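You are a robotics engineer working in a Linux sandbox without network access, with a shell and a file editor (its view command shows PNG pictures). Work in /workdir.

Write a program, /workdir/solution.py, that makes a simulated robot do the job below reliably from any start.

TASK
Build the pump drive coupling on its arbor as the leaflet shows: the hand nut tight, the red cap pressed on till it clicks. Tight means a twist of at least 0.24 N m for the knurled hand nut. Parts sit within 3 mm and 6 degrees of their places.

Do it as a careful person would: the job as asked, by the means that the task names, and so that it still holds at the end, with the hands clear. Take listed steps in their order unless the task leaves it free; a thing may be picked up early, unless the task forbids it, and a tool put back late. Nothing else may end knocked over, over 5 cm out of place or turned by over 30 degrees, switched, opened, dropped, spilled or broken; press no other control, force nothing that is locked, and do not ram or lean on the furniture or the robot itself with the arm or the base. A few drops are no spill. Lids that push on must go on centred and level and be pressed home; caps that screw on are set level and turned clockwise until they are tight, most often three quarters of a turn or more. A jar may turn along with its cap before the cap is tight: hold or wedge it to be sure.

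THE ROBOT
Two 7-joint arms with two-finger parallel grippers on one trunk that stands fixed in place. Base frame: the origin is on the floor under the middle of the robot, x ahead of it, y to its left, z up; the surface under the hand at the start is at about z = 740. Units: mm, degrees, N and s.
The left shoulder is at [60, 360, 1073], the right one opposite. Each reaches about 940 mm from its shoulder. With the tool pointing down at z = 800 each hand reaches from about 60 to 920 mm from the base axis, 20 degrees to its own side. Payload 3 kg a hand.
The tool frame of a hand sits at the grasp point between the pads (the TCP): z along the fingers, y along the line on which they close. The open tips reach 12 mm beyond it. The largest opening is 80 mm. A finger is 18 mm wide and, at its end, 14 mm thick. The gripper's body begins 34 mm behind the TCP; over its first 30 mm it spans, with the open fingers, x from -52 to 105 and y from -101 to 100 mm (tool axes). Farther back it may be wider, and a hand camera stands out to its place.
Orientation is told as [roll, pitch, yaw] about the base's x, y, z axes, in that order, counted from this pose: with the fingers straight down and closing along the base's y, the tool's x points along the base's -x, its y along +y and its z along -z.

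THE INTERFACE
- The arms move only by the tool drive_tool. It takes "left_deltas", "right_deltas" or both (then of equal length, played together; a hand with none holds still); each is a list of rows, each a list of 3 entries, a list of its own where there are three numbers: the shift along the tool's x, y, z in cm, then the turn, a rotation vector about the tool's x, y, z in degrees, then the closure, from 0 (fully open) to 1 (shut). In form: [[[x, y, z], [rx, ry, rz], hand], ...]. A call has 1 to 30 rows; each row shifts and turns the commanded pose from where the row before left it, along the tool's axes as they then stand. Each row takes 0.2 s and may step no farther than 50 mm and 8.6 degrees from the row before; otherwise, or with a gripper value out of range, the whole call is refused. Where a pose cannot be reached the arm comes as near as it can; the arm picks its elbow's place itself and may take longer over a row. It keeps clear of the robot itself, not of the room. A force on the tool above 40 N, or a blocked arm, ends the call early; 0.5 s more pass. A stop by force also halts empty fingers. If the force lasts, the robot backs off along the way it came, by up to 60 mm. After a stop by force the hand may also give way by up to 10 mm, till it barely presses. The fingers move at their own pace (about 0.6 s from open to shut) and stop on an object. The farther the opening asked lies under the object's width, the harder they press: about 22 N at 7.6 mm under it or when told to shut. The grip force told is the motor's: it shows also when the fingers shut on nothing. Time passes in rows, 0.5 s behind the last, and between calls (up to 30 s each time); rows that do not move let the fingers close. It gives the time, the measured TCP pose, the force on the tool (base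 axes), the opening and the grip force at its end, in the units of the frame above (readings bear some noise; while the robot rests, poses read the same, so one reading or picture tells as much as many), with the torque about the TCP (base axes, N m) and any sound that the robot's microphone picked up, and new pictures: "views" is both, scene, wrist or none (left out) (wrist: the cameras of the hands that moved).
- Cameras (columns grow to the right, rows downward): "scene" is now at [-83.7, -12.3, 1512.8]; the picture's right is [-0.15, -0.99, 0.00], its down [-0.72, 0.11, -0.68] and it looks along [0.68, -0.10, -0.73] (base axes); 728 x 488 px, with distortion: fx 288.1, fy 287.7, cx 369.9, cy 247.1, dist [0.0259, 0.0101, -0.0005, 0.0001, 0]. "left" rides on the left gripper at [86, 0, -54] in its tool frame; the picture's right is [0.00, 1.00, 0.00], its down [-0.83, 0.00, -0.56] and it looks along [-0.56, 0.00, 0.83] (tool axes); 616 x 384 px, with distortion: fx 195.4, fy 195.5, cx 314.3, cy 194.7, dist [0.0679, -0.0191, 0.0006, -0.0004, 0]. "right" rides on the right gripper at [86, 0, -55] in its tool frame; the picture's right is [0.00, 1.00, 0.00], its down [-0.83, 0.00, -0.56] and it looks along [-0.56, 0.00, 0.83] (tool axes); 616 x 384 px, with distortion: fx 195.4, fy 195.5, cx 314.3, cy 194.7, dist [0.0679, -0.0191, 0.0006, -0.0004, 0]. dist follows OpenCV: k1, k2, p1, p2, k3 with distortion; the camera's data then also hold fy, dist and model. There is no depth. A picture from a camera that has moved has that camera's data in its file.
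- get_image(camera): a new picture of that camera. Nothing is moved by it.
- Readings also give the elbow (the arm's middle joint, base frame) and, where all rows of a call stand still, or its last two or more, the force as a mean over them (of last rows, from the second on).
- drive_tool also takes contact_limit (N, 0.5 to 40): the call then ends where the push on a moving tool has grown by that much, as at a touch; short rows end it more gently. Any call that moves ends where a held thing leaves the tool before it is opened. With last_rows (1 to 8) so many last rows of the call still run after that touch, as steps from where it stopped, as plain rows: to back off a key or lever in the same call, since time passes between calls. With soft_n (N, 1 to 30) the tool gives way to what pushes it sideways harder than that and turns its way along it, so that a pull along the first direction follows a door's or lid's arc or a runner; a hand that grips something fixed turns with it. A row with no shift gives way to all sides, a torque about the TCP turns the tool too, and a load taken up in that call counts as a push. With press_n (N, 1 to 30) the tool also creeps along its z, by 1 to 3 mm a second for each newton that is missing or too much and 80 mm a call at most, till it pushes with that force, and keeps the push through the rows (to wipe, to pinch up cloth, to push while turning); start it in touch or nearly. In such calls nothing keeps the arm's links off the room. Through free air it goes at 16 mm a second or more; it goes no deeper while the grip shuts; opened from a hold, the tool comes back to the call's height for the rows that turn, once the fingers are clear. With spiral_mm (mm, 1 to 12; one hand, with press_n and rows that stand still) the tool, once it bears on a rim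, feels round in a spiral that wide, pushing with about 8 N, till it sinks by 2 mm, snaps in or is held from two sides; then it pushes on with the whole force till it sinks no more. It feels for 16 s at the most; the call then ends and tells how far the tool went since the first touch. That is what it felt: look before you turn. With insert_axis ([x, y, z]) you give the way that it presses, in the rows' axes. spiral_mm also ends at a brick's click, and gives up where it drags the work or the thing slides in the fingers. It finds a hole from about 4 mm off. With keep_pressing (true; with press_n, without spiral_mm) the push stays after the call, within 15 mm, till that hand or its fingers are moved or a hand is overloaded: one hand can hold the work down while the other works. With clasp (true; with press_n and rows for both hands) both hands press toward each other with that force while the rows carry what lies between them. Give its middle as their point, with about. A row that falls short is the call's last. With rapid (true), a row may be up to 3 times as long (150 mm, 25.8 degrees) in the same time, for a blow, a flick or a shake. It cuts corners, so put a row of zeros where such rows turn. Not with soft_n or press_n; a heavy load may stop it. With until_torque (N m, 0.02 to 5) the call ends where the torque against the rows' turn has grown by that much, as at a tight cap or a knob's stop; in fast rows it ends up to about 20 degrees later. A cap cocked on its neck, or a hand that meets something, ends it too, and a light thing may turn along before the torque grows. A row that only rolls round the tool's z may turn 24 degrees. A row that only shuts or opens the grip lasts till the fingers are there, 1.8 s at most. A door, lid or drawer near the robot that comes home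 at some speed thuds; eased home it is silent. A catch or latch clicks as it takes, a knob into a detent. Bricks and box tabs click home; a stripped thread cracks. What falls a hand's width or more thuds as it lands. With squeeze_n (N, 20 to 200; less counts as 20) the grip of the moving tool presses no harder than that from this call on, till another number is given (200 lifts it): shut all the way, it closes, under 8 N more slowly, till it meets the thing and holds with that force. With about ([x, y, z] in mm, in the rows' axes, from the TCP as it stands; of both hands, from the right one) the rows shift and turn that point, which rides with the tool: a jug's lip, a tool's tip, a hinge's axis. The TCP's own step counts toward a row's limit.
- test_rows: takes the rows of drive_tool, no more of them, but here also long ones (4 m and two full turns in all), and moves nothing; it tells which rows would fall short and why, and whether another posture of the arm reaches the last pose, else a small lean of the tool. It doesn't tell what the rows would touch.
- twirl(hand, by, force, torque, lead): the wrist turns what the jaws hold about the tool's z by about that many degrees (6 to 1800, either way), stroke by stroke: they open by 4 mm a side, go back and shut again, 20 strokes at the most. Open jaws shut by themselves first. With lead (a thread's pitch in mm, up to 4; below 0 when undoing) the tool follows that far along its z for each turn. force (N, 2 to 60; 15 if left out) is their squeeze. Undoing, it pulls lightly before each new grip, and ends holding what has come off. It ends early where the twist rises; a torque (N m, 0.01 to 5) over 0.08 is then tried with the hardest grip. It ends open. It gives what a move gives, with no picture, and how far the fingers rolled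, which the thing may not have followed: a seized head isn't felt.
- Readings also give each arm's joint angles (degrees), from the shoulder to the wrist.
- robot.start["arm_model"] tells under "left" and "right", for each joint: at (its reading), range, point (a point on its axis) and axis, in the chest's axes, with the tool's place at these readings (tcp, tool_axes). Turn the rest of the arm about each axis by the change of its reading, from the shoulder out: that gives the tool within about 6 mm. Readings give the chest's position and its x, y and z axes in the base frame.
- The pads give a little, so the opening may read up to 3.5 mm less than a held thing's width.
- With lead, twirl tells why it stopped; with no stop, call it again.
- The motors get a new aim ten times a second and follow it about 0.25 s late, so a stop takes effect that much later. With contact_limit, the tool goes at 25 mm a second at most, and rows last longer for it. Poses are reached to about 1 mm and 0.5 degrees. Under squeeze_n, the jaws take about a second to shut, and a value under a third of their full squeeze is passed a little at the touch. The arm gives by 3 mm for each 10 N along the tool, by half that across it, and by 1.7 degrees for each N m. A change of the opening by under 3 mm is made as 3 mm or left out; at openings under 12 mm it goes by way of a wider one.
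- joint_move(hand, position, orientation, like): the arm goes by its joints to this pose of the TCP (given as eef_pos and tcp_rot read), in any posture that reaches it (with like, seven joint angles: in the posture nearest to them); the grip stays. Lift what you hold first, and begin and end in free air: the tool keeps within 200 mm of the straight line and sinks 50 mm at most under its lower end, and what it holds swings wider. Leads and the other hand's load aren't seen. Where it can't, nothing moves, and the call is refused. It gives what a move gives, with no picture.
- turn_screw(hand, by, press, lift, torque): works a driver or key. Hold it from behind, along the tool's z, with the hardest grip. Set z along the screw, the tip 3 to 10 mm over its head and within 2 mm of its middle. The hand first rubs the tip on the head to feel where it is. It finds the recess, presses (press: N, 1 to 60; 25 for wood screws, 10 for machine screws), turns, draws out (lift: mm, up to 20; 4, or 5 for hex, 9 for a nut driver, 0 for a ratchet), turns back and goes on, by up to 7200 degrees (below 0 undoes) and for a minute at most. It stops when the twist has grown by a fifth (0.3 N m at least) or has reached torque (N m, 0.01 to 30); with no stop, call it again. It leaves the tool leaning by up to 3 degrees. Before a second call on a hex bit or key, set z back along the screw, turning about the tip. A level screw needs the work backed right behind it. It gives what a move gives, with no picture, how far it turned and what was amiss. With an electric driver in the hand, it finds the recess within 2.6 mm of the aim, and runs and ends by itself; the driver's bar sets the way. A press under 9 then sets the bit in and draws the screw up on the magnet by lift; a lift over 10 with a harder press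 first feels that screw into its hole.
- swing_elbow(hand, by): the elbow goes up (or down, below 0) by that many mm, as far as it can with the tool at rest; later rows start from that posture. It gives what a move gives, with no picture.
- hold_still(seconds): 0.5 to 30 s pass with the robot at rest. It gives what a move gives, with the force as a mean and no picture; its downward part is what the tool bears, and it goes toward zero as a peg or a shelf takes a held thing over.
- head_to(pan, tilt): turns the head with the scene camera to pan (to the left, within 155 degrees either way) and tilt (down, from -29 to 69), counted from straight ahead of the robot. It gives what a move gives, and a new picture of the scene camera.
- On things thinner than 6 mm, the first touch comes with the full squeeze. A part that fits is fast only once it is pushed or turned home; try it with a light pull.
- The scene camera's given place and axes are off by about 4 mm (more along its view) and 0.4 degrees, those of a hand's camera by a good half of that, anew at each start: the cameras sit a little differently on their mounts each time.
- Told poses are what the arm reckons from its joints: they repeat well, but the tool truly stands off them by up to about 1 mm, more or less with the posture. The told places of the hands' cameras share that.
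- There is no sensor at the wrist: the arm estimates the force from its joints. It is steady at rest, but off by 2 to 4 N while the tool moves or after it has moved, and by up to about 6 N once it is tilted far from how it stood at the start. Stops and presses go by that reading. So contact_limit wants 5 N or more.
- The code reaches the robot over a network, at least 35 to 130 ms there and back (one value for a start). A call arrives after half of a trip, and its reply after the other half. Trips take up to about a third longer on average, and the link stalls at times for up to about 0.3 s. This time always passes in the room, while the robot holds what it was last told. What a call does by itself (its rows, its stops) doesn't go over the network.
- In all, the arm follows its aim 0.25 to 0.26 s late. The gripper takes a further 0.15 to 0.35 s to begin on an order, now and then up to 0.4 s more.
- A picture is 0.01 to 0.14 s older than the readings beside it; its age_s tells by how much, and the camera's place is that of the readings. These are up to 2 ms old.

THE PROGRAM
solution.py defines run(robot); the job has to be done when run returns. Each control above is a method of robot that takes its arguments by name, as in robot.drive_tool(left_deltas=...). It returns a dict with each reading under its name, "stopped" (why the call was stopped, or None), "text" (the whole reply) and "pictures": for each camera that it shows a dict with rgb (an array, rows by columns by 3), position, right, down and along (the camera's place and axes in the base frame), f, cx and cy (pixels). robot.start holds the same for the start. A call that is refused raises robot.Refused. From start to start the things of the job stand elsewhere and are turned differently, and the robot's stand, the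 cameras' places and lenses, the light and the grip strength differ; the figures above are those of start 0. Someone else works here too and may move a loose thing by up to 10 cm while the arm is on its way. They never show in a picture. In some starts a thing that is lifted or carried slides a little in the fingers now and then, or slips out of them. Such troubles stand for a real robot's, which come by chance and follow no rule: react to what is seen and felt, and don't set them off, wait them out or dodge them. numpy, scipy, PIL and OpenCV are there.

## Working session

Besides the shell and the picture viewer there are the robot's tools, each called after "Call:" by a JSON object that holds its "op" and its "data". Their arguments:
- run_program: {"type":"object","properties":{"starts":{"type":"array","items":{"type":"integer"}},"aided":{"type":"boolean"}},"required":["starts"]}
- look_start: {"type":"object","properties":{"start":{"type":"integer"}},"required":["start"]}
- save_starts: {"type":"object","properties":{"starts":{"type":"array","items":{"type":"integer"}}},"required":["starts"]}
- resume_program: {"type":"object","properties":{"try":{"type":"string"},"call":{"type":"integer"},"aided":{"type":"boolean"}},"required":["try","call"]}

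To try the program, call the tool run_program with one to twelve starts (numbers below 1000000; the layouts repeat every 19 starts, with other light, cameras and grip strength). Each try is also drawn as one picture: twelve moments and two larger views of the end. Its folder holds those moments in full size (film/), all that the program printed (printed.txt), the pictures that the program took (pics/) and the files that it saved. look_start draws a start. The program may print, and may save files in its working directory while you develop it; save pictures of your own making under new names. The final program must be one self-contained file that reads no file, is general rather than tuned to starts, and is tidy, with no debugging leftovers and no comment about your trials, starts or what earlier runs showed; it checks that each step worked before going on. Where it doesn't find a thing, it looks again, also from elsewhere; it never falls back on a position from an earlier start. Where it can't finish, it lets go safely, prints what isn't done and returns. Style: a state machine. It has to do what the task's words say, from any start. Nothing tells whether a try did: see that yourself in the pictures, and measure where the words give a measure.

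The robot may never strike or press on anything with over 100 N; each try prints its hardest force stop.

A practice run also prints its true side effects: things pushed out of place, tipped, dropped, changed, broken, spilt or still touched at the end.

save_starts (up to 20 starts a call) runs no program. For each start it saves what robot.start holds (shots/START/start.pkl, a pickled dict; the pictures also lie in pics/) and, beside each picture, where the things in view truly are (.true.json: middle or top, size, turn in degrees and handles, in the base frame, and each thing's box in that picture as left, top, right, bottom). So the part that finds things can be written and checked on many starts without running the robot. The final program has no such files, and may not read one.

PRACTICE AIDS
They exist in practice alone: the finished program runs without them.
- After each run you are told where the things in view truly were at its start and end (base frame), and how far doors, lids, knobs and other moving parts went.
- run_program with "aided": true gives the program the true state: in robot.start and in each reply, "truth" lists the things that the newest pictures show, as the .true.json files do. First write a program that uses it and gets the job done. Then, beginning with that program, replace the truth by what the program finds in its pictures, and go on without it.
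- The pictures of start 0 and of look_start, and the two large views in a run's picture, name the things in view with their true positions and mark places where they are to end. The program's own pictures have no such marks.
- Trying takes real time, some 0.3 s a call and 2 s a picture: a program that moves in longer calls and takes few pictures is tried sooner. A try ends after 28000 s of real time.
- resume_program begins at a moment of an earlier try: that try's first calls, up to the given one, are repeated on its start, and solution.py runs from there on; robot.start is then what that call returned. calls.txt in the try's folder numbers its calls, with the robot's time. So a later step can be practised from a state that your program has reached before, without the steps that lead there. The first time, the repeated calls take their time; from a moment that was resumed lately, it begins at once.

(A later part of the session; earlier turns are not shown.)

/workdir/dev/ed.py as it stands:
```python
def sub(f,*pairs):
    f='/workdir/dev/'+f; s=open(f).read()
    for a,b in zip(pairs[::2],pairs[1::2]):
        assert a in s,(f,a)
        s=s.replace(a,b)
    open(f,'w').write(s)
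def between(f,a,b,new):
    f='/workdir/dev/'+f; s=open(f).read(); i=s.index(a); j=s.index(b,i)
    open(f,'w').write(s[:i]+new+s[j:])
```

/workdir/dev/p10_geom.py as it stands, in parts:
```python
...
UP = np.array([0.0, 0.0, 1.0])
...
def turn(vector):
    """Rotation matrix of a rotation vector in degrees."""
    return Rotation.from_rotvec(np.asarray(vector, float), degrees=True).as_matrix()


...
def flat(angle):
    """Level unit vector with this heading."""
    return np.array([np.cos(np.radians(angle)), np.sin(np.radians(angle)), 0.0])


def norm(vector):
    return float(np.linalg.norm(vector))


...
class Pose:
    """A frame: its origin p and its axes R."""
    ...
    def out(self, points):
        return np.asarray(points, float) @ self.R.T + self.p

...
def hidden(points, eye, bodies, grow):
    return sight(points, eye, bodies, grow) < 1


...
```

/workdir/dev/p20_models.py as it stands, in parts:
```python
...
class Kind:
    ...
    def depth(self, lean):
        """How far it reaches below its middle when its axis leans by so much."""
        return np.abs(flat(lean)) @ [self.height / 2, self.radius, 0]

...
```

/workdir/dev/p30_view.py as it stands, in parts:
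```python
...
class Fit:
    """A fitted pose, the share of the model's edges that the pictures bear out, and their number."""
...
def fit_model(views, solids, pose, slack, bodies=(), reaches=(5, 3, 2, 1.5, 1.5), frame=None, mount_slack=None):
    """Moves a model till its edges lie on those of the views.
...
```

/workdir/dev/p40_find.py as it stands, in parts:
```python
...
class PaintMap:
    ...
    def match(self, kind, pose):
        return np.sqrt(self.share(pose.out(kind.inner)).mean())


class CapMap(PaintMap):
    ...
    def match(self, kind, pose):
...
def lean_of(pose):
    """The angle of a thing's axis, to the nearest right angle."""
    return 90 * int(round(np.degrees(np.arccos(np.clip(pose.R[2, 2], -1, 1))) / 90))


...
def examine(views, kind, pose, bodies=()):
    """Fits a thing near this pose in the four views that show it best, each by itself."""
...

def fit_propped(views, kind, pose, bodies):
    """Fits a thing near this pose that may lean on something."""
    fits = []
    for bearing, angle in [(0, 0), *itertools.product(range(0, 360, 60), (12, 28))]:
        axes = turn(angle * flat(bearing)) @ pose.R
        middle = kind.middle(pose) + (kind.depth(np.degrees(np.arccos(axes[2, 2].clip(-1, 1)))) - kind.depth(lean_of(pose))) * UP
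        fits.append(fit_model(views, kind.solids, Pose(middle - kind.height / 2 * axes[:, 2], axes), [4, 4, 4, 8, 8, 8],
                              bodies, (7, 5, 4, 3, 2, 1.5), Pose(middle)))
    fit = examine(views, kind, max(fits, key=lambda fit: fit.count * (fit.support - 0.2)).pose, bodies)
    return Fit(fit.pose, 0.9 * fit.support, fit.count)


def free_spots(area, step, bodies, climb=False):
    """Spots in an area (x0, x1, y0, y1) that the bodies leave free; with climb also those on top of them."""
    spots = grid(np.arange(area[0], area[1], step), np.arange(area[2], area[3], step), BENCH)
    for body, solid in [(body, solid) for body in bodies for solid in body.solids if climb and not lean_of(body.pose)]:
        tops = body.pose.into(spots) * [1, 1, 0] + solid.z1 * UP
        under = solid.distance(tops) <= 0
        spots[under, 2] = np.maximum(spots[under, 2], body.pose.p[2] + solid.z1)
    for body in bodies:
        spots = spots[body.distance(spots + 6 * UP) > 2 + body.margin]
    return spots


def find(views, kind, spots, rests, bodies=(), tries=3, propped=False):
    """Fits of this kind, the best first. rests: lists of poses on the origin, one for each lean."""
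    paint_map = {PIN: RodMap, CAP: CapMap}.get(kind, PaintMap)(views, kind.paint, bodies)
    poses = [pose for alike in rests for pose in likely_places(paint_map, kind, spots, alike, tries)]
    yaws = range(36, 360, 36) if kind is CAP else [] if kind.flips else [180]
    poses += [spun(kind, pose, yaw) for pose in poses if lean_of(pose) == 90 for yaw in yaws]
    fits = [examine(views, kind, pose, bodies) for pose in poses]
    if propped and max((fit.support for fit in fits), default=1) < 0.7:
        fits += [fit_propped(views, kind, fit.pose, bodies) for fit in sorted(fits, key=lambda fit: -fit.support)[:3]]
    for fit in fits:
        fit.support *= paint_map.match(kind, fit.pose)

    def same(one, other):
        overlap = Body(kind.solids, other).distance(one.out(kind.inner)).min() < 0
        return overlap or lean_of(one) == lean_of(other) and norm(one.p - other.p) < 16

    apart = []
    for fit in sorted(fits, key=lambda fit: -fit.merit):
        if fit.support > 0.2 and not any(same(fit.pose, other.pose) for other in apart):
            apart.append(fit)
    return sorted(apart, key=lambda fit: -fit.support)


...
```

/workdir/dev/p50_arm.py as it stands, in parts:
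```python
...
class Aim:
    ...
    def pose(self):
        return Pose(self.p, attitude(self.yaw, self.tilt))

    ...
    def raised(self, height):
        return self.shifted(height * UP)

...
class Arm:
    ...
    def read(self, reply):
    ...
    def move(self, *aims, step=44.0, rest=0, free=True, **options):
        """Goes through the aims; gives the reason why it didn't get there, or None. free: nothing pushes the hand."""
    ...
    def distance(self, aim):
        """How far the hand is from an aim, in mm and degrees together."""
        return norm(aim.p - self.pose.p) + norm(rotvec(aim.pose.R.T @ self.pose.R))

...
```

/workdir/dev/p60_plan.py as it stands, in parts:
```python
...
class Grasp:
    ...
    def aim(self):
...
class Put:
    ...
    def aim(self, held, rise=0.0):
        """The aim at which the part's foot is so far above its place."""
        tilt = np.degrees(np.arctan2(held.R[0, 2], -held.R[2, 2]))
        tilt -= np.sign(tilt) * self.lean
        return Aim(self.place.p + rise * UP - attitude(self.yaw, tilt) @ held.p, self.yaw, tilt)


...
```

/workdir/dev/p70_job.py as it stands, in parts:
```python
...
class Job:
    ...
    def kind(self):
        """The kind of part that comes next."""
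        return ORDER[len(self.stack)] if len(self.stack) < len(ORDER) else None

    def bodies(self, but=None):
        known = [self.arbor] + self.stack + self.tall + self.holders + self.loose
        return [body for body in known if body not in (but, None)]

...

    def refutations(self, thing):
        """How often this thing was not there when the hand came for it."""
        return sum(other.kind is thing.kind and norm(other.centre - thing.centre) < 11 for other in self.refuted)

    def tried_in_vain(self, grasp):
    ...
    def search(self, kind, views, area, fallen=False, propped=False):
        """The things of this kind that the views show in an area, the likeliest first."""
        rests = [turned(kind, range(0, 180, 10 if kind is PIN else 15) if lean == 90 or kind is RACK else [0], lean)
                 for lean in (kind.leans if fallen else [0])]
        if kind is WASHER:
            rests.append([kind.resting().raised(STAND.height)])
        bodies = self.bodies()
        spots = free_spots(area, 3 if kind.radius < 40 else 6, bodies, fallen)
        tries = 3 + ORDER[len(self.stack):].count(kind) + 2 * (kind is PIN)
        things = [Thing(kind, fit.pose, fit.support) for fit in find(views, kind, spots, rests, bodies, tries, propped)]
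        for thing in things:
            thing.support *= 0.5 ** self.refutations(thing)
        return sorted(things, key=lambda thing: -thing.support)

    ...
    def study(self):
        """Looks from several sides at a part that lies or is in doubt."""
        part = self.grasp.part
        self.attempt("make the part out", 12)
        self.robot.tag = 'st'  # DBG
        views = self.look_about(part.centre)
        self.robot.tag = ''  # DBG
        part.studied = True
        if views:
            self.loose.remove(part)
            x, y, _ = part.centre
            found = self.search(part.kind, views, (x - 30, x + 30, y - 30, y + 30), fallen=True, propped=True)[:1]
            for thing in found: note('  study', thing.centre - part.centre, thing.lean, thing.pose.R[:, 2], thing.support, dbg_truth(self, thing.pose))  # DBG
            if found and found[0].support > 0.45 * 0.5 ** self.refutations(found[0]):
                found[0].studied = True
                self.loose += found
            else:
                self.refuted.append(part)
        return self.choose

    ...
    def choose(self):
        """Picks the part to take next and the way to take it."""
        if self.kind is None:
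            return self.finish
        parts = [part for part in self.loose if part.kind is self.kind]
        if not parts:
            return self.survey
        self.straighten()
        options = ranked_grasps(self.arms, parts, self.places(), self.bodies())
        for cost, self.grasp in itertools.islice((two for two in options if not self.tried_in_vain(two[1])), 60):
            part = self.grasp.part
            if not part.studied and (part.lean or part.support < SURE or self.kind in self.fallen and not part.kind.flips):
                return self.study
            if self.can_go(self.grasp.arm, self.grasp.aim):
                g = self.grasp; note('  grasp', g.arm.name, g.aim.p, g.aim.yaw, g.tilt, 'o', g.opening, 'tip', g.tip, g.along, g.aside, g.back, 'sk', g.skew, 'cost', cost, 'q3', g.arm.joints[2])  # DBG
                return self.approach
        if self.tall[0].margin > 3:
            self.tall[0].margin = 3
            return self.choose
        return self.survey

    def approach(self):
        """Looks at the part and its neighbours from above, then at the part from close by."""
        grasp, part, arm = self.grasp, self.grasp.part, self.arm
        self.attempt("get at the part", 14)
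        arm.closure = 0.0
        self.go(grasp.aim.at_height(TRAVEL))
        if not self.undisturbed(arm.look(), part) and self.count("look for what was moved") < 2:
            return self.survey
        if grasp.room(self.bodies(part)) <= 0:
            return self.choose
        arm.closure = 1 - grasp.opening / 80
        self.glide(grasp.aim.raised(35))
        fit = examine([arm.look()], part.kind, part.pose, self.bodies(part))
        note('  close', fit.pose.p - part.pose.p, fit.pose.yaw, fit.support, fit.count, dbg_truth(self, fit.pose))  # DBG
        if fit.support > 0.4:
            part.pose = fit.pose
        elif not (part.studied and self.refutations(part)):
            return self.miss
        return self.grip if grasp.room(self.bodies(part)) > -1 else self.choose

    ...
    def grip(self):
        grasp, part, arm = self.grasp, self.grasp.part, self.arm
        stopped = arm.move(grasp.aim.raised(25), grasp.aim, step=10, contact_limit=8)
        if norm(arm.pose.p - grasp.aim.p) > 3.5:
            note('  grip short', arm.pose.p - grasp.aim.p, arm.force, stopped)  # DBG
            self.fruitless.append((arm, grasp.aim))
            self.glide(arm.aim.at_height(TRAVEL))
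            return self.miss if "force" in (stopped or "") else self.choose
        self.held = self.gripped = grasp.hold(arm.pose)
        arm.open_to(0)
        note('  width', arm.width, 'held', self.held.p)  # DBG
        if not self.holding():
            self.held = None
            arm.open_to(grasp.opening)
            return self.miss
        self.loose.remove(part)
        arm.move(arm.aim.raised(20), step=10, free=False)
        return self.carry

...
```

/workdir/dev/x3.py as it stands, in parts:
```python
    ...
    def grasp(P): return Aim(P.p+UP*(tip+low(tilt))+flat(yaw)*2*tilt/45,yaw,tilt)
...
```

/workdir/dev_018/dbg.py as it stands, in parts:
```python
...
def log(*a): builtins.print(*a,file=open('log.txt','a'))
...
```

```bash
cd /workdir; for s in 20 23 25 28 30 33; do python3 dev/tl.py 034_start$s 5000 | grep -v "^#[a-z ]* g([^)]*) \(p([^)]*) \)\?insp $" | cut -c1-900; done
```

```text
034_start20 
#drive hub FIND_ARBOR g(l y-80 t45 c13) p(t45) insp 
#pin g(l y-60 t15 c11) drop DROP LOST SURVEY s(0.7 e2 t90) T(pin [535, 25, 746] 90) g(l y-10 t15 c11) insp 
#pin g(l y-160 t15 c10) drop DROP LOST SURVEY s(0.79 e2 t90) s(0.76 e1 t90) T(pin [722, 156, 746] 90) STUDY st(l90 0.58 e[-1.3 0. -2.6] t90) g(l y-126 t8 c127) STAGE set down [418.36 138.66 755.47] -31.7 7.99 STUDY st(l90 0.75 e[0.1 0.1 -0.1] t90) g(l y-31 t45 c16) p(t-45) insp 
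#pin STUDY st(l90 0.7 e[-0.5 0.5 -5.1] t90) g(r y173 t45 c47) close(0.42 e[0.2, 0.5, -5.1]) grip short [0.48 0.41 3.52] [-0.3 0.3 0.9] stopped in row 5  MISS SURVEY s(0.46 e176 t0) T(pin [609, 8, 788] 180) STUDY st(l90 0.7 e[173.8 -161.8 -42.1] t0) g(r y2 t-8 c154) close(0.58 e[172.3, -160.9, -42.1]) grip short [0.08 -0.06 16.25] [-0.4 0. 1.4] stopped in row 5 MISS SURVEY s(0.45 e199 t0) SURVEY s(0.36 e199 t0) SURVEY s(0.44 e198 t0) SURVEY s(0.43 e198 t0) SURVEY s(0.41 e198 t0) SURVEY s(0.43 e185 t0) SURVEY s(0.47 e199 t0) SURVEY
034_start23 
#drive hub FIND_ARBOR g(l y-80 t45 c12) p(t45) insp 
#pin g(l y-70 t15 c9) drop DROP LOST SURVEY s(0.67 e3 t90) T(pin [547, -90, 746] 90) g(l y-40 t15 c9) insp 
#pin g(l y-100 t15 c9) drop DROP LOST SURVEY s(0.76 e2 t90) s(0.55 e6 t90) T(pin [669, 210, 746] 90) g(l y-140 t15 c9) insp 
#pin STUDY elbow refused [597.18 -64.45 860.] 208.82 0.0 elbow refused [597.18 -64.45 930.] 208.82 0.0 st(l90 0.69 e[-2. 1.9 -0.1] t90) elbow refused [600. -370. 1280.] 0.0 0.0 g(l y-178 t45 c42) p(t-45) insp 
#pin STUDY st(l90 0.65 e[1.1 -0.2 -1.4] t90) g(l y-68 t-15 c56) !! [222] stopped in row 5 (left hand): F passed its limit at 40 N (the readings are from aft STAGE set down [406.08 237.85 772.58] -19.44 66.53 STUDY st(l0 0.93 e[0.4 0.3 -0.5] t0) g(r y120 t15 c13) insp 
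#bush g(l y-120 t15 c11) drop DROP LOST SURVEY T(pin [608, 59, 788] 180) g(l y-180 t15 c12) insp 
#bush g(l y-90 t30 c13) drop DROP LOST SURVEY g(l y-100 t0 c19) insp 
#nut g(r y80 t0 c2) insp insp nut True [-0.07 -0.22 96.15] 0.79 err [-2. 0.2 0.] tilt 0 
#cap g(l y0 t0 c3) drop DROP LOST SURVEY T(pin [608, 60, 788] 180) STUDY st(l0 0.94 e[0.3 0.1 -0.4] t0) g(l y-60 t15 c6) insp 
#None
034_start25 
#drive hub FIND_ARBOR g(l y40 t45 c15) p(t45) insp 
#pin g(l y-50 t15 c12) ih([1.32 0.02 -20.72] -0.1 0.84 35 err [-0.4 0.3 -1.1] tilt 2) insp 
#pin g(l y-180 t15 c12) drop DROP LOST SURVEY s(0.65 e2 t90) T(pin [797, 156, 746] 90) g(r y180 t15 c13) insp 
#pin STUDY st(l90 0.68 e[-3.7 0.3 -0.1] t90) g(l y76 t45 c31) close(0.5 e[-5.2, 0.3, -0.1]) drop DROP LOST SURVEY s(0.63 e5 t90) T(pin [726, 59, 746] 90) STUDY st(l90 0.63 e[-1.8 0.5 -0.1] t90) g(l y-77 t8 c134) STAGE set down [417.72 107.49 754.17] -35.22 7.9 STUDY st(l90 0.71 e[-1.3 -0.7 -0.1] t90) g(l y-33 t45 c16) close(0.61 e[-3.3, -3.0, -0.1]) p(t-45) insp 
#bush g(r y140 t30 c10) drop DROP LOST SURVEY g(r y100 t15 c11) insp 
#bush g(l y0 t15 c13) drop DROP LOST drop SURVEY s(0.2 e22 t0) T(bush [121, 132, 58] 90) STUDY SURVEY SURVEY SURVEY SURVEY SURVEY SURVEY SURVEY SURVEY
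034_start28 
#drive hub FIND_ARBOR g(l y-30 t45 c12) p(t45) insp 
#pin g(l y-60 t15 c9) drop DROP LOST SURVEY s(0.65 e0 t90) T(pin [720, 123, 746] 90) g(l y-160 t15 c15) insp 
#pin STUDY st(l90 0.64 e[3.8 -2.3 -0.1] t90) g(l y-116 t-15 c64) drop DROP LOST SURVEY s(0.74 e1 t90) T(pin [765, 201, 746] 90) STUDY st(l90 0.63 e[-1.2 2.1 -2.3] t90) g(l y-41 t-8 c160) close(0.48 e[-1.3, 1.6, -2.3]) STAGE set down [417.75 107.47 755.11] -215.22 -8.32 STUDY st(l90 0.67 e[-1.7 0.5 -0.1] t90) g(r y143 t45 c18) off [-3.16 0.86 2.9] 4.74 close(0.5 e[-3.6, -2.2, -0.1]) p(t-45) sp>0.7 insp 
#bush g(l y-170 t30 c16) drop DROP LOST SURVEY s(0.79 e1 t90) T(bush [758, -20, 752] 90) g(r y40 t0 c19) close(0.02 e[4.9, 54.8, -0.5]) MISS SURVEY s(0.51 e1 t90) g(r y40 t30 c21) p(t30) insp 
#bush STUDY st(l90 0.78 e[1.9 -1.1 -0.3] t90) g(r y156 t45 c52) drop DROP LOST SURVEY s(0.56 e4 t90) T(bush [799, 113, 752] 90) SURVEY s(0.68 e1 t90) STUDY st(l90 0.86 e[-0.8 0.3 -0.3] t90) g(l y-23 t-15 c56) STAGE set down [398.92 120.76 769.94] -35.22 64.2 STUDY st(l0 0.9 e[None] tNone) g(l y-80 t30 c9) p(t30) insp 
#nut g(r y30 t0 c7) insp insp nut True [-0.01 -0.26 96.29] 0.82 err [1.8 -1.4 0.2] tilt 0 
#cap g(l y-40 t0 c6) drop DROP LOST SURVEY s(0.8 e2 t180) T(bush [610, 59, 793] 180) T(cap [562, 501, 747] 180) STUDY st(l180 0.79 e[-0.6 -0.4 -0.3] t180) g(l y-30 t45 c48) STAGE set down [401.91 -2.02 755.35] -226.64 -23.43 STUDY st(l90 0.81 e[-0.5 -0.2 0.2] t90) g(r y124 t45 c22) p(t-45) sp>-0.8 insp 
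#None
034_start30 
#drive hub FIND_ARBOR g(l y-110 t45 c13) p(t45) insp 
#pin g(l y-70 t15 c11) close(0.53 e[-0.6, 1.5, -0.5]) insp 
#pin g(r y160 t15 c11) drop DROP LOST SURVEY s(0.64 e2 t90) T(pin [536, -80, 746] 90) g(r y160 t0 c20) insp 
#pin STUDY st(l90 0.59 e[1.6 1.9 -3.5] t90) g(r y145 t0 c87) close(0.39 e[2.1, -0.3, -3.5]) MISS SURVEY s(0.31 e1 t90) STUDY st(l90 0.52 e[-5. -5.9 5.3] t90) g(r y138 t0 c88) close(0.67 e[-5.3, -4.6, 5.3]) drop DROP LOST SURVEY s(0.52 e4 t90) T(pin [315, -50, 746] 90) STUDY st(l90 0.69 e[-1.3 -0.9 -0.1] t90) g(l y-103 t45 c24) p(t-45) insp 
#bush g(r y40 t15 c9) drop DROP LOST SURVEY T(pin [609, -41, 788] 180) g(r y90 t15 c9) insp 
#bush g(r y50 t0 c15) drop DROP LOST SURVEY s(0.36 e6 t90) T(bush [1028, -629, 752] 90) SURVEY s(0.28 e7 t90) SURVEY s(0.45 e5 t90) SURVEY s(0.48 e4 t90) SURVEY s(0.36 e15 t90) SURVEY s(0.31 e6 t90) SURVEY s(0.45 e5 t90) SURVEY s(0.43 e5 t90) SURVEY
034_start33 
#drive hub FIND_ARBOR g(l y110 t45 c25) p(t45) insp 
#pin g(l y-40 t15 c9) drop DROP LOST SURVEY s(0.69 e2 t90) T(pin [521, 343, 746] 90) g(l y-70 t15 c9) insp 
#pin STUDY st(l90 0.67 e[-1.8 -0.7 -0.1] t90) g(l y-42 t45 c21) close(0.54 e[-2.3, -1.9, -0.1]) drop DROP LOST SURVEY s(0.66 e3 t90) T(pin [531, 306, 746] 90) STUDY st(l90 0.7 e[-0.1 0.5 -0.] t90) g(l y78 t8 c134) STAGE set down [418.62 138.5 753.9] -31.7 7.18 STUDY st(l90 0.73 e[-1.3 -1. -0.1] t90) g(r y149 t45 c18) close(0.38 e[-1.1, -3.1, -0.1]) MISS SURVEY s(0.34 e1 t90) T(pin [407, 145, 746] 90) STUDY st(l90 0.36 e[1. 0.2 -5.] t90) g(r y-31 t45 c30) close(0.63 e[0.1, -1.2, -5.0]) p(t-45) ih([-1.23 -1.29 -0.42] 0.05 0.72 50 err [2.6 -3.5 -0.4] tilt 176) sp>0.6 insp 
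#bush g(r y50 t15 c10) drop DROP LOST SURVEY s(0.85 e1 t90) T(bush [617, -61, 752] 90) T(pin [609, 61, 788] 180) g(r y40 t15 c10) insp 
#bush g(r y60 t15 c15) drop DROP LOST SURVEY s(0.85 e1 t90) s(0.34 e16 t91) T(bush [602, -180, 768] 91) g(r y140 t15 c15) insp 
#bush STUDY st(l90 0.75 e[-0.2 -1.7 -0.] t91) g(r y42 t45 c21) p(t-45) insp 
#bush STUDY st(l90 0.85 e[0. -2.1 -0.3] t90) g(r y94 t8 c131) STAGE set down [413.22 -79.5 754.04] 38.45 8.2 STUDY st(l90 0.83 e[-0.5 -1.9 -0.3] t90) g(l y-34 t45 c20) p(t-45) insp 
#washer SURVEY g(r y-10 t0 c10) insp 
#nut g(l y-30 t0 c3) insp insp nut True [-0.69 0.05 95.88] 0.57 err [-0.3 1.2 -0.3] tilt 0 
#cap g(l y-20 t0 c8) drop DROP LOST SURVEY T(pin [610, 61, 788] 180) STUDY st(l0 0.71 e[-0.4 1.3 -0.8] t0) g(l y-30 t0 c14) off [0.4 -0.3 -6.9] 7.28 insp 
#None
```

```bash
cd /workdir; grep -n -B14 -A12 "passed its limit" runs/034_start23/log.txt | cut -c1-330 | grep -v "   nb\|   pic"; echo ------; awk '/STATE study pin/{n++} n>=3' runs/034_start20/log.txt | grep -v "   nb\|   pic\|stock [^p]\|stock pu\|stock pin rack" | cut -c1-230 | head -60
```

```text
277-  study [ 3.34  1.5  -1.28] 90 [-0.37  0.92 -0.09] 0.65 err [ 1.1 -0.2 -1.4] tilt 90
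278-STATE choose pin 509.4
279-  grasp left [666.58 218.55 753.34] -68.01 -15 o 34.0 tip 1.5 8.6 0 0.0 sk 0.0 cost 55.86 q3 -36.5
280-STATE approach pin 509.4
287-  close [ 1.32 -1.35  0.02] -9.97 0.73 67 err [ 1.1 -2.1 -1.4] tilt 90
288-STATE grip pin 525.3
289:   [222] stopped in row 5 (left hand): F passed its limit at 40 N (the readings are from after the stop); the commanded pose is now the measured one
290-  width 11.2 held [-26.42  -0.    18.5 ]
291-STATE carry pin 530.1
292-STATE stage pin 530.1
293-  set down [406.08 237.85 772.58] -19.44 66.53
294-STATE choose pin 542.0
295-STATE study pin 542.0
300-  study [ 2.97 -0.57 -0.36] 0 [0. 0. 1.] 0.93 err [ 0.4  0.3 -0.5] tilt 0
301-STATE choose pin 568.8
------
STATE study pin 513.9
  study [ 1.29  1.95 -5.06] 90 [-0.99  0.13  0.02] 0.7 err [-0.5  0.5 -5.1] tilt 90
STATE choose pin 538.4
  untwist [ 10.7  -2.1 -11.4  90.2  -0.6  91.9  -0.5]
  grasp right [517.66  27.75 751.58] 172.51 45 o 34.0 tip 1.5 15.05 0 0.0 sk 0.0 cost 46.9 q3 5.2
STATE approach pin 379.6
  close [0.83 1.7  0.  ] -94.68 0.42 60 err [ 0.2  0.5 -5.1] tilt 90
STATE grip pin 562.5
   [255] stopped in row 5 (right hand): F changed by as much as was asked; ..
  grip short [0.48 0.41 3.52] [-0.3  0.3  0.9] stopped in row 5 (right hand): the force on the tool changed by as much as was asked; the commanded pose now lies on the row's line, as far along as the tool got
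STATE miss pin 567.0
STATE survey pin 568.2
STATE take_stock pin 600.4
   stock pin [ 844.09 -179.    745.9 ] 53 0.46 err [ 175.8 -167.8  -42.1] tilt 0
   TILTED {'name': 'drive pin', 'centre': [535.0, 25.0, 746.0], 'size': [12.0, 12.0, 44.0], 'yaw': 83.0, 'tilt': 90, 'foot_top_z': [738.0, 755.0]}
   TILTED {'name': 'drive pin', 'centre': [609.0, 8.0, 788.0], 'size': [12.0, 12.0, 44.0], 'yaw': -125.0, 'tilt': 180, 'foot_top_z': [766.0, 810.0]}
STATE choose pin 600.4
STATE choose pin 600.4
STATE study pin 600.4
  study [-1.98  5.98 -0.01] 90 [-0.04  1.    0.  ] 0.7 err [ 173.8 -161.8  -42.1] tilt 0
STATE choose pin 624.1
  grasp right [ 834.81 -152.79  756.67] 2.16 -8 o 65.0 tip 3.54 0.0 0 0 sk 90 cost 154.27 q3 7.6
STATE approach pin 624.1
  close [-2.44  0.84 -0.02] 90.0 0.58 64 err [ 172.3 -160.9  -42.1] tilt 0
STATE grip pin 631.6
   [285] stopped in row 5 (right hand): F changed by as much as was asked; ..
  grip short [ 0.08 -0.06 16.25] [-0.4  0.   1.4] stopped in row 5 (right hand): the force on the tool changed by as much as was asked; the commanded pose now lies on the row's line, as far along as the tool got
STATE miss pin 635.6
STATE survey pin 636.8
STATE take_stock pin 718.7
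   stock pin [859.6  -90.97 743.08] 0 0.45 err [ 198.6 -100.   -23.4] tilt 0
   TILTED {'name': 'drive pin', 'centre': [535.0, 25.0, 746.0], 'size': [12.0, 12.0, 44.0], 'yaw': 83.0, 'tilt': 90, 'foot_top_z': [738.0, 755.0]}
   TILTED {'name': 'drive pin', 'centre': [609.0, 8.0, 788.0], 'size': [12.0, 12.0, 44.0], 'yaw': -125.0, 'tilt': 180, 'foot_top_z': [766.0, 810.0]}
STATE choose pin 718.7
STATE survey pin 746.9
STATE take_stock pin 837.5
   stock pin [859.75 -94.8  743.08] 0 0.36 err [ 198.8 -103.8  -23.4] tilt 0
   TILTED {'name': 'drive pin', 'centre': [535.0, 25.0, 746.0], 'size': [12.0, 12.0, 44.0], 'yaw': 83.0, 'tilt': 90, 'foot_top_z': [738.0, 755.0]}
   TILTED {'name': 'drive pin', 'centre': [609.0, 8.0, 788.0], 'size': [12.0, 12.0, 44.0], 'yaw': -125.0, 'tilt': 180, 'foot_top_z': [766.0, 810.0]}
STATE choose pin 837.5
  untwist [-4.6 -2.3  3.4 90.4  0.3 91.7 -1.1]
STATE survey pin 866.2
STATE take_stock pin 956.1
   stock pin [859.1  -91.45 743.07] 0 0.44 err [ 198.1 -100.4  -23.4] tilt 0
   TILTED {'name': 'drive pin', 'centre': [535.0, 25.0, 746.0], 'size': [12.0, 12.0, 44.0], 'yaw': 83.0, 'tilt': 90, 'foot_top_z': [738.0, 755.0]}
   TILTED {'name': 'drive pin', 'centre': [609.0, 8.0, 788.0], 'size': [12.0, 12.0, 44.0], 'yaw': -125.0, 'tilt': 180, 'foot_top_z': [766.0, 810.0]}
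STATE choose pin 956.1
STATE survey pin 956.1
STATE take_stock pin 1067.2
   stock pin [859.22 -90.78 743.07] 0 0.43 err [198.2 -99.8 -23.4] tilt 0
   TILTED {'name': 'drive pin', 'centre': [535.0, 25.0, 746.0], 'size': [12.0, 12.0, 44.0], 'yaw': 83.0, 'tilt': 90, 'foot_top_z': [738.0, 755.0]}
   TILTED {'name': 'drive pin', 'centre': [609.0, 8.0, 788.0], 'size': [12.0, 12.0, 44.0], 'yaw': -125.0, 'tilt': 180, 'foot_top_z': [766.0, 810.0]}
STATE choose pin 1067.2
  untwist [-11.8  -2.1  10.4  90.2   0.5  91.9  -1.4]
STATE survey pin 1095.6
STATE take_stock pin 1185.3
   stock pin [859.29 -91.31 743.07] 0 0.41 err [ 198.3 -100.3  -23.4] tilt 0
   TILTED {'name': 'drive pin', 'centre': [535.0, 25.0, 746.0], 'size': [12.0, 12.0, 44.0], 'yaw': 83.0, 'tilt': 90, 'foot_top_z': [738.0, 755.0]}
   TILTED {'name': 'drive pin', 'centre': [609.0, 8.0, 788.0], 'size': [12.0, 12.0, 44.0], 'yaw': -125.0, 'tilt': 180, 'foot_top_z': [766.0, 810.0]}
STATE choose pin 1185.3
```

```bash
cd /workdir; sed -n 218,226p runs/034_start23/calls.txt | cut -c1-600; ls runs/034_start23 | grep "v22\|v21"; cat dev/xlib.py | head -30
```

```text
218 522.5 s drive_tool
219 522.6 s get_image
220 525.3 s drive_tool
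221 525.4 s get_image
222 527.8 s drive_tool
223 529.1 s drive_tool
224 530.1 s drive_tool
225 530.6 s test_rows
226 537.1 s drive_tool
v210_l_st.pkl
v213_l_st.pkl
v216_l_st.pkl
v219_l_.pkl
v221_l_.pkl
def calibrate(a,ax,ay):
    vs=[]
    a.move(Aim([ax,ay,950],0))
    for yaw,tilt in [(0,0),(90,0),(180,0),(170,45)]:
        a.move(Aim([ax,ay,905],-a.side*yaw,tilt),rest=2); vs.append(a.look())
    f=fit_model(vs,ARBOR,upright(ax,ay,BENCH),[10,10,.7,0,0,3],reaches=(9,7,5,3,2,1.5,1.5),mount_slack=[3,3,3,.3,.3,.3])
    a.mount=f.mount; a.fix=f.pose; print('cal',f.pose.p,f.pose.yaw,f.support,f.mount)
    a.move(Aim([ax,ay,950],-a.side*90))
def low(tilt): return 12*np.cos(np.radians(tilt))+9*abs(np.sin(np.radians(tilt)))
def pick(a,t,yaw,tilt,tip,dia,off=0,**k):
    kind=NM[t['name']]; S=SHAPES[kind]; a.robot.tag='pick'+kind.replace(' ','')
    P=upright(*t['centre'][:2],t['foot_top_z'][0],t['yaw'])
    def grasp(P): return Aim(P.p+UP*(tip+low(tilt))+flat(yaw)*2*tilt/45,yaw,tilt)
    a.closure=0
    g=grasp(P); a.move(a.aim.at_height(930),g.at_height(930),g.raised(60),rest=2); v=[a.look()]
    sl=[5,5,.3,0,0,5*('hub' in kind)]
    f=fit_model(v,S,P,sl); 
    a.closure=1-(dia+20)/80
    a.move(grasp(f.pose).raised(25),rest=2); v.append(a.look())
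    f=fit_model(v,S,f.pose,sl); print(kind,f.pose.p-P.p,f.pose.yaw,f.support)
    g=grasp(f.pose).shifted(off*flat(yaw)); a.move(g,step=10,contact_limit=8)
    a.open_to(0,**k)
    held=a.pose.inverse()*f.pose
    a.move(g.raised(20),step=10,rest=2); show(a,'lift')
    f2=fit_model([a.look()],S,a.pose*held,[2,2,1,2,2,3*('hub' in kind)],reaches=(3,2,1.5,1.5))
    d=(a.pose*held).inverse()*f2.pose; print('inhand',upright(0,0,0,yaw).into(f2.pose.p-(a.pose*held).p),upright(0,0,0,yaw).into(rotvec(f2.pose.R@(a.pose*held).R.T)),f2.support)
    a.robot.tag='put'+kind.replace(' ','')
    return upright(*g.p,yaw).inverse()*f.pose
def target(a,rel,xy,z,yaw,tilt):
    return Aim(np.r_[xy[:2],z]-turn([0,0,yaw])@rel.p,yaw,tilt)
```

```bash
cd /workdir; cat > dev/g2.py <<'E'
import glob,re,sys
for pat in sys.argv[1:]:
  for f in sorted(glob.glob('runs/'+pat+'/log.txt')):
    L=open(f).read().split('\n')
    for i,l in enumerate(L):
        if l.startswith('STATE'): state=l
        if l.startswith('  grasp'): g=l
        if l.startswith('   DROP at') and 'left the tool' in L[i+1]:
            m=re.findall(r'\[(.*?)\]',l); h=0 if 'grasp left' in g else 1
            p=[float(x) for x in m[h].split(',')]; q=[float(x) for x in re.search(r'\[(.*?)\]',g)[1].split()]
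            t=next((x for x in L[i:i+60] if 'TILTED' in x and "'tilt': 90" in x),'')
            c=re.search(r"'centre': \[(.*?)\]",t); c=c and [float(x) for x in c[1].split(',')]
            print(f[5:16],state[6:],'rise %.0f far %.0f'%(p[2]-q[2],((p[0]-q[0])**2+(p[1]-q[1])**2)**.5),'rolled %.0f'%(((p[0]-c[0])**2+(p[1]-c[1])**2)**.5) if c else '',L[i+1][3:30])
E
python3 dev/g2.py '027*' '028*' '029*' '030*' '031*' '032*' '033*' '034*'
```

```text
027_start11 carry pump hub 536.7 rise 162 far 18  [249] heard: thud | stopped
027_start11 carry washer 676.6 rise 168 far 138  [310] heard: thud | stopped
027_start14 carry bush 311.5 rise 105 far 2 rolled 36 [150] stopped in row 4 (rig
027_start15 grip collar 188.5 rise 20 far 1  [86] stopped in row 2 (righ
027_start15 carry washer 706.7 rise 168 far 116  [342] heard: thud | stopped
027_start18 carry pin 175.4 rise 162 far 343  [82] heard: thud | stopped 
027_start18 carry pin 343.5 rise 148 far 1 rolled 86 [161] stopped in row 5 (lef
027_start18 carry bush 722.0 rise 167 far 51  [324] heard: thud | stopped
027_start18 carry nut 1059.4 rise 151 far 1  [487] stopped in row 5 (rig
027_start5/ carry bush 345.9 rise 167 far 145 rolled 135 [161] heard: thud | stopped
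027_start7/ carry pin 206.8 rise 161 far 161 rolled 30 [99] heard: thud | stopped 
027_start7/ carry bush 430.0 rise 168 far 64 rolled 197 [199] heard: thud | stopped
027_start9/ carry drive hub 103.2 rise 147 far 1  [45] stopped in row 5 (left
031_start38 carry bush 394.6 rise 145 far 0 rolled 12 [182] stopped in row 5 (rig
031_start39 carry bush 390.4 rise 98 far 2 rolled 29 [189] stopped in row 4 (rig
031_start39 carry bush 569.3 rise 114 far 1  [269] stopped in row 4 (rig
031_start41 grip bush 433.9 rise 20 far 1 rolled 181 [205] stopped in row 2 (rig
031_start42 carry pump hub 498.6 rise 128 far 2  [242] stopped in row 5 (lef
031_start45 carry washer 584.0 rise 168 far 272  [271] heard: thud | stopped
031_start45 carry nut 713.5 rise 174 far 57  [335] heard: thud | stopped
031_start47 carry bush 473.5 rise 166 far 472 rolled 114 [220] heard: thud | stopped
032_start38 carry collar 142.7 rise 176 far 16  [62] heard: thud | stopped 
032_start38 carry bush 487.5 rise 165 far 2 rolled 109 [236] heard: thud | stopped
032_start41 grip drive hub 104.0 rise 21 far 1  [43] stopped in row 2 (left
032_start41 lost drive hub 109.3 rise 26 far 1  [44] stopped in row 1 (left
033_start38 grip collar 132.9 rise 20 far 3  [60] stopped in row 2 (left
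033_start38 carry bush 441.7 rise 167 far 51 rolled 50 [218] heard: thud | stopped
```

```bash
cd /workdir/dev; cat > /tmp/e.py <<'E'
from ed import *
f='p40_find.py'
between(f,'def fit_propped(','def free_spots(','''def fit_propped(views, kind, pose, bodies):
    """Fits a thing near this pose that leans on one of the bodies."""
    floor = kind.middle(pose)[2] - kind.depth(lean_of(pose))

    def grounded(near, axes):
        middle = np.r_[kind.middle(near)[:2], floor + kind.depth(np.degrees(np.arccos(axes[2, 2].clip(-1, 1))))]
        return Pose(middle - kind.height / 2 * axes[:, 2], axes)

    starts = [grounded(pose, turn(angle * flat(bearing)) @ pose.R)
              for bearing in range(0, 360, 60) for angle in (12, 28)]
    fits = [fit_model(views, kind.solids, start, [4, 4, 4, 8, 8, 8], bodies, (7, 5, 4, 3, 2, 1.5),
                      Pose(kind.middle(start))) for start in starts]
    best = max(fits, key=lambda fit: fit.count * (fit.support - 0.2)).pose
    fit = examine(views, kind, grounded(best, best.R), bodies)
    skin = fit.pose.out(kind.solids[0].skin(3))
    touches = any(body.distance(skin).min() < 3 for body in bodies)
    return Fit(fit.pose, 0.9 * fit.support * touches, fit.count)


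''')
sub(f,'''        fit.support *= paint_map.match(kind, fit.pose)
''','''        covered = hidden(kind.middle(fit.pose)[None], fit.pose.p + 1000 * UP, bodies, 0)[0]
        fit.support *= 0 if covered else paint_map.match(kind, fit.pose)
''')
f='p70_job.py'
sub(f,'''    def refutations(self, thing):
        """How often this thing was not there when the hand came for it."""
        return sum(other.kind is thing.kind and norm(other.centre - thing.centre) < 11 for other in self.refuted)
''','''    def credit(self, thing):
        """How far to believe in a thing: the less, the more often the hand has come for it in vain."""
        return 0.7 ** sum(other.kind is thing.kind and norm(other.centre - thing.centre) < 15 for other in self.refuted)
''',
'''thing.support *= 0.5 ** self.refutations(thing)''','''thing.support *= self.credit(thing)''',
'''0.45 * 0.5 ** self.refutations(found[0]):''','''0.45 * self.credit(found[0]):''',
'''        elif not (part.studied and self.refutations(part)):
''','''        elif not part.studied:
''',
'''            self.tall[0].margin = 3
            return self.choose
''','''            self.tall[0].margin = 3
            return self.choose
        self.refuted += parts
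''',
'''arm.move(grasp.aim.raised(25), grasp.aim, step=10, contact_limit=8)''','''arm.move(*[grasp.aim.raised(rise) for rise in (25, 4, 2, 0)], step=10, contact_limit=8)''')
E
PYTHONPATH=. python3 /tmp/e.py; cd ..; ./mk.sh; cat dev/st.py dev/c3.py dev/pins.py; cat dev/sv.py
```

```text
"""offline test of study rounds: st.py runglob"""
from pins import *
import re,time
def studies(d):
    out=[];cur=None
    for l in open(d+'/log.txt'):
        if l.startswith('STATE'):
            cur=None
            if l.split()[1]=='study': cur=(' '.join(l.split()[2:-1]),[]); out.append(cur)
        elif cur and l.startswith('   pic'): cur[1].append(glob.glob(d+'/v%03d_*'%int(l.split()[1]))[0])
    return [o for o in out if o[1]]
def ang(p): return np.degrees(np.arccos(np.clip(p.R[2,2],-1,1)))
if __name__=='__main__':
  for d in sorted(glob.glob('../runs/'+sys.argv[1])):
    for name,fs in studies(d)[:int(sys.argv[2])]:
        vs,A,B,loose=load(d,fs); kind=KS[name]; t0=time.time()
        B=B+loose; mid=np.mean([v.hand.p for v in vs],0)
        tg=min([b for b in B if getattr(b,'kind',0) is kind and hasattr(b,'t')],key=lambda b:norm((b.t['centre']-mid)[:2])-100*(b.t['tilt']>3)); B.remove(tg); c=np.array(tg.t['centre'])
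        B=[b for b in B if not hasattr(b,'t') or b.t['tilt']<3]
        rests=[turned(kind,range(0,180,10 if kind is PIN else 15) if lean==90 else [0],lean) for lean in kind.leans]
        r=find(vs,kind,free_spots((c[0]-27,c[0]+33,c[1]-32,c[1]+28),3,B,True),rests,B,5,True)
        print(d[8:],name,len(vs),'true tilt',tg.t['tilt'],[(np.round(kind.middle(x.pose)-c,1).tolist(),round(ang(x.pose)),round(x.support,2),x.count) for x in r[:2]],round(time.time()-t0),flush=True)
from st import *
for d in ('../runs/029_start3','../runs/029_start10','../runs/029_start12'):
    for name,fs in studies(d):
        if name not in('cap','nut'): continue
        vs,A,B,loose=load(d,fs); kind=KS[name]; t=[b.t for b in B+loose if getattr(b,'kind',0) is kind][0]; c=np.array(t['centre'])
        B=[b for b in B+loose if getattr(b,'kind',0) is not kind]
        rests=[turned(kind,range(0,180,15) if lean==90 else [0],lean) for lean in kind.leans]
        r=find(vs,kind,free_spots((c[0]-27,c[0]+33,c[1]-32,c[1]+28),3,B,True),rests,B,4,True)
        pm=(CapMap if kind is CAP else PaintMap)(vs,kind.paint,B)
        alt=examine(vs,kind,kind.reversed(r[0].pose),B)
        print(d[8:],name,t['tilt'],t['yaw'],[(np.round(kind.middle(x.pose)-c,1).tolist(),round(ang(x.pose)),round(heading(x.pose.R[:,2])),round(x.support,2),x.count) for x in r[:2]],'rev',round(alt.support*pm.match(kind,alt.pose),2),alt.count,flush=True)
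"""collect survey sets with truth -> sets.pkl (lists of files + world)"""
from sv import *
LAY=pickle.load(open('layouts.pkl','rb'))
KS={k.name:k for k in ORDER}; KS.update(rack=RACK,stand=STAND)
def rounds(d):
    fs=sorted(glob.glob(d+'/v*.pkl')); out=[]
    sv=[f for f in fs if f.endswith('_sv.pkl')]
    if not d.split('/')[-1].startswith(('012','013')): out.append(fs[:8])
    out+=[sv[k:k+8] for k in range(0,len(sv)-7,8)]
    return out
def first_white(d,h):
    p=pickle.load(open(sorted(glob.glob(d+'/v*_%s_*.pkl'%h[0]))[0],'rb')); return View(p['pic'],rd(p['last'],h),80).white
def load(d,fs):
    st=int(d.split('start')[1]); T={}; mounts={}
    for f in sorted(glob.glob(d+'/v*.pkl')):
        if len(mounts)==2: break
        if f.endswith('align.pkl') or f.endswith('_sv.pkl'): pass
    ms=[np.array([float(x) for x in l.split('[')[-1].strip(' ]\n').split()]) for l in open(d+'/log.txt') if l.startswith('  calib')] if os.path.exists(d+'/log.txt') else []
    vs=[];white={}
    for f in fs:
        p=pickle.load(open(f,'rb')); h=p['h']; m=ms[(h=='left')==(int(d.split('/')[-1][:3])<20)] if len(ms)==2 else np.zeros(6)
        v=View(p['pic'],rd(p['last'],h),p['last'][h+'_width'],m,white.get(h,first_white(d,h))); white[h]=v.white; vs.append(v)
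        for t in p['truth'] or []: T[(t['name'],tuple(t['centre']))]=t
    T=list(T.values()); L=LAY[st%19]; tr=lambda n,T=L:[t for t in T if NM.get(t['name'])==n]
    A=np.array(tr('rack')[0]['centre'])-[90,255,10]
    Lf=tr('leaflet')[0]; LP=upright(*Lf['centre'][:2],BENCH,Lf['yaw']+90)*Pose([-90,0,0])
    wall=lambda b,d: Body([Solid((500,2000),-100,1500,(500+d,0))],upright(*A[:2],BENCH,b),12)
    B=[Thing(ARBOR,Pose(A),margin=1),Thing(LEAFLET,LP,margin=12),wall(0,395),wall(-90,625)]; loose=[]
    for t in T:
        k=NM.get(t['name'])
        if k not in KS: continue
        th=Thing(KS[k],upright(*t['centre'][:2],t['foot_top_z'][0],t['yaw']+90)); th.t=t
        if k in('rack','stand') or t['foot_top_z'][0]>760: B.append(th)
        else: loose.append(th)
    return vs,A,B,loose
if __name__=='__main__':
    print(open('../runs/018_start18/log.txt').read()[:900])
from dv import *
NM={'square-bore drive hub':'drive hub','spacer collar':'collar','drive pin':'pin','coupling bush':'bush','pump-side hub':'pump hub','thrust washer':'washer','knurled hand nut':'nut','thread guard cap':'cap','pin rack':'rack','washer stand':'stand','coupling leaflet':'leaflet'}
def survey(d):
    vs=[];T={}
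    for f in sorted(glob.glob(d+'/v*_sv.pkl')):
        p=pickle.load(open(f,'rb')); vs.append(LV(f,p['h']))
        for t in p['truth'] or []: T[(t['name'],tuple(t['centre']))]=t
    return vs,list(T.values())
```

```bash
cd /workdir/dev; export OMP_NUM_THREADS=1; (timeout 570 python3 st.py '034_start2*' 9 > /tmp/a.txt 2>&1 &) ; timeout 570 python3 st.py '034_start3*' 9 > /tmp/b.txt 2>&1; sleep 60; cat /tmp/a.txt /tmp/b.txt
```

```text
034_start20 pin 4 true tilt 90 [([-2.8, -1.0, -0.1], 90, np.float64(0.64), 175)] 3
034_start20 pin 4 true tilt 90 [([-2.4, -4.6, -0.1], 90, np.float64(0.63), 162)] 3
034_start20 pin 4 true tilt 90 [([-0.9, 1.1, -0.1], 90, np.float64(0.69), 162)] 3
034_start20 pin 1 true tilt 180 [] 0
034_start23 pin 4 true tilt 90 [([-2.0, 1.6, -0.1], 90, np.float64(0.67), 161)] 3
034_start23 pin 4 true tilt 90 [([2.0, 1.3, -0.1], 90, np.float64(0.78), 182)] 1
034_start23 pin 4 true tilt 0 [([0.4, 0.3, -0.5], 0, np.float64(0.93), 165)] 1
034_start23 cap 4 true tilt 0 [([0.3, 0.1, -0.4], 0, np.float64(0.94), 120)] 4
034_start25 pin 3 true tilt 90 [([-2.0, 0.1, -0.1], 90, np.float64(0.62), 124)] 2
034_start25 pin 4 true tilt 90 [([5.5, -0.4, -0.1], 90, np.float64(0.56), 171), ([-5.3, 17.2, -0.1], 90, np.float64(0.29), 163)] 3
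034_start25 pin 4 true tilt 90 [([-0.9, 0.3, -0.1], 90, np.float64(0.79), 162)] 1
034_start25 bush 4 true tilt 0 [([-5.1, -4.8, -0.9], 0, np.float64(0.37), 148)] 4
034_start28 pin 4 true tilt 90 [([3.9, -2.4, -0.1], 90, np.float64(0.65), 157)] 3
034_start28 pin 3 true tilt 90 [([-1.5, 1.1, -0.1], 90, np.float64(0.62), 130)] 2
034_start28 pin 4 true tilt 90 [([-1.6, 0.4, -0.1], 90, np.float64(0.68), 173)] 3
034_start28 bush 2 true tilt 90 [([1.7, -1.2, -0.3], 90, np.float64(0.74), 130)] 1
034_start28 bush 2 true tilt 90 [([-0.8, 0.4, -0.3], 90, np.float64(0.84), 105)] 1
Traceback (most recent call last):
  File "/workdir/dev/st.py", line 18, in <module>
    tg=min([b for b in B if getattr(b,'kind',0) is kind and hasattr(b,'t')],key=lambda b:norm((b.t['centre']-mid)[:2])-100*(b.t['tilt']>3)); B.remove(tg); c=np.array(tg.t['centre'])
ValueError: min() iterable argument is empty
034_start30 pin 4 true tilt 90 [([-4.7, -5.0, -0.1], 90, np.float64(0.62), 93)] 3
034_start30 pin 4 true tilt 90 [([-4.4, -4.6, -0.1], 90, np.float64(0.49), 94)] 3
034_start30 pin 4 true tilt 90 [([-2.4, -6.7, -0.1], 90, np.float64(0.57), 180)] 3
034_start33 pin 4 true tilt 90 [([0.1, 0.9, -0.1], 90, np.float64(0.64), 188)] 3
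034_start33 pin 4 true tilt 90 [([4.1, -2.7, -0.1], 90, np.float64(0.55), 188)] 3
034_start33 pin 4 true tilt 90 [([-1.5, -1.2, -0.1], 90, np.float64(0.68), 166)] 3
034_start33 pin 4 true tilt 90 [([-0.2, -0.1, -0.1], 90, np.float64(0.68), 173)] 3
034_start33 bush 4 true tilt 91 [([0.1, -1.4, -0.7], 90, np.float64(0.77), 295)] 1
034_start33 bush 4 true tilt 90 [([0.1, -1.9, -0.3], 90, np.float64(0.84), 216)] 1
034_start33 bush 4 true tilt 90 [([-0.6, -1.9, -0.3], 90, np.float64(0.84), 282)] 1
034_start33 cap 4 true tilt 0 [([-0.5, 2.0, -0.7], 0, np.float64(0.77), 102)] 3
```

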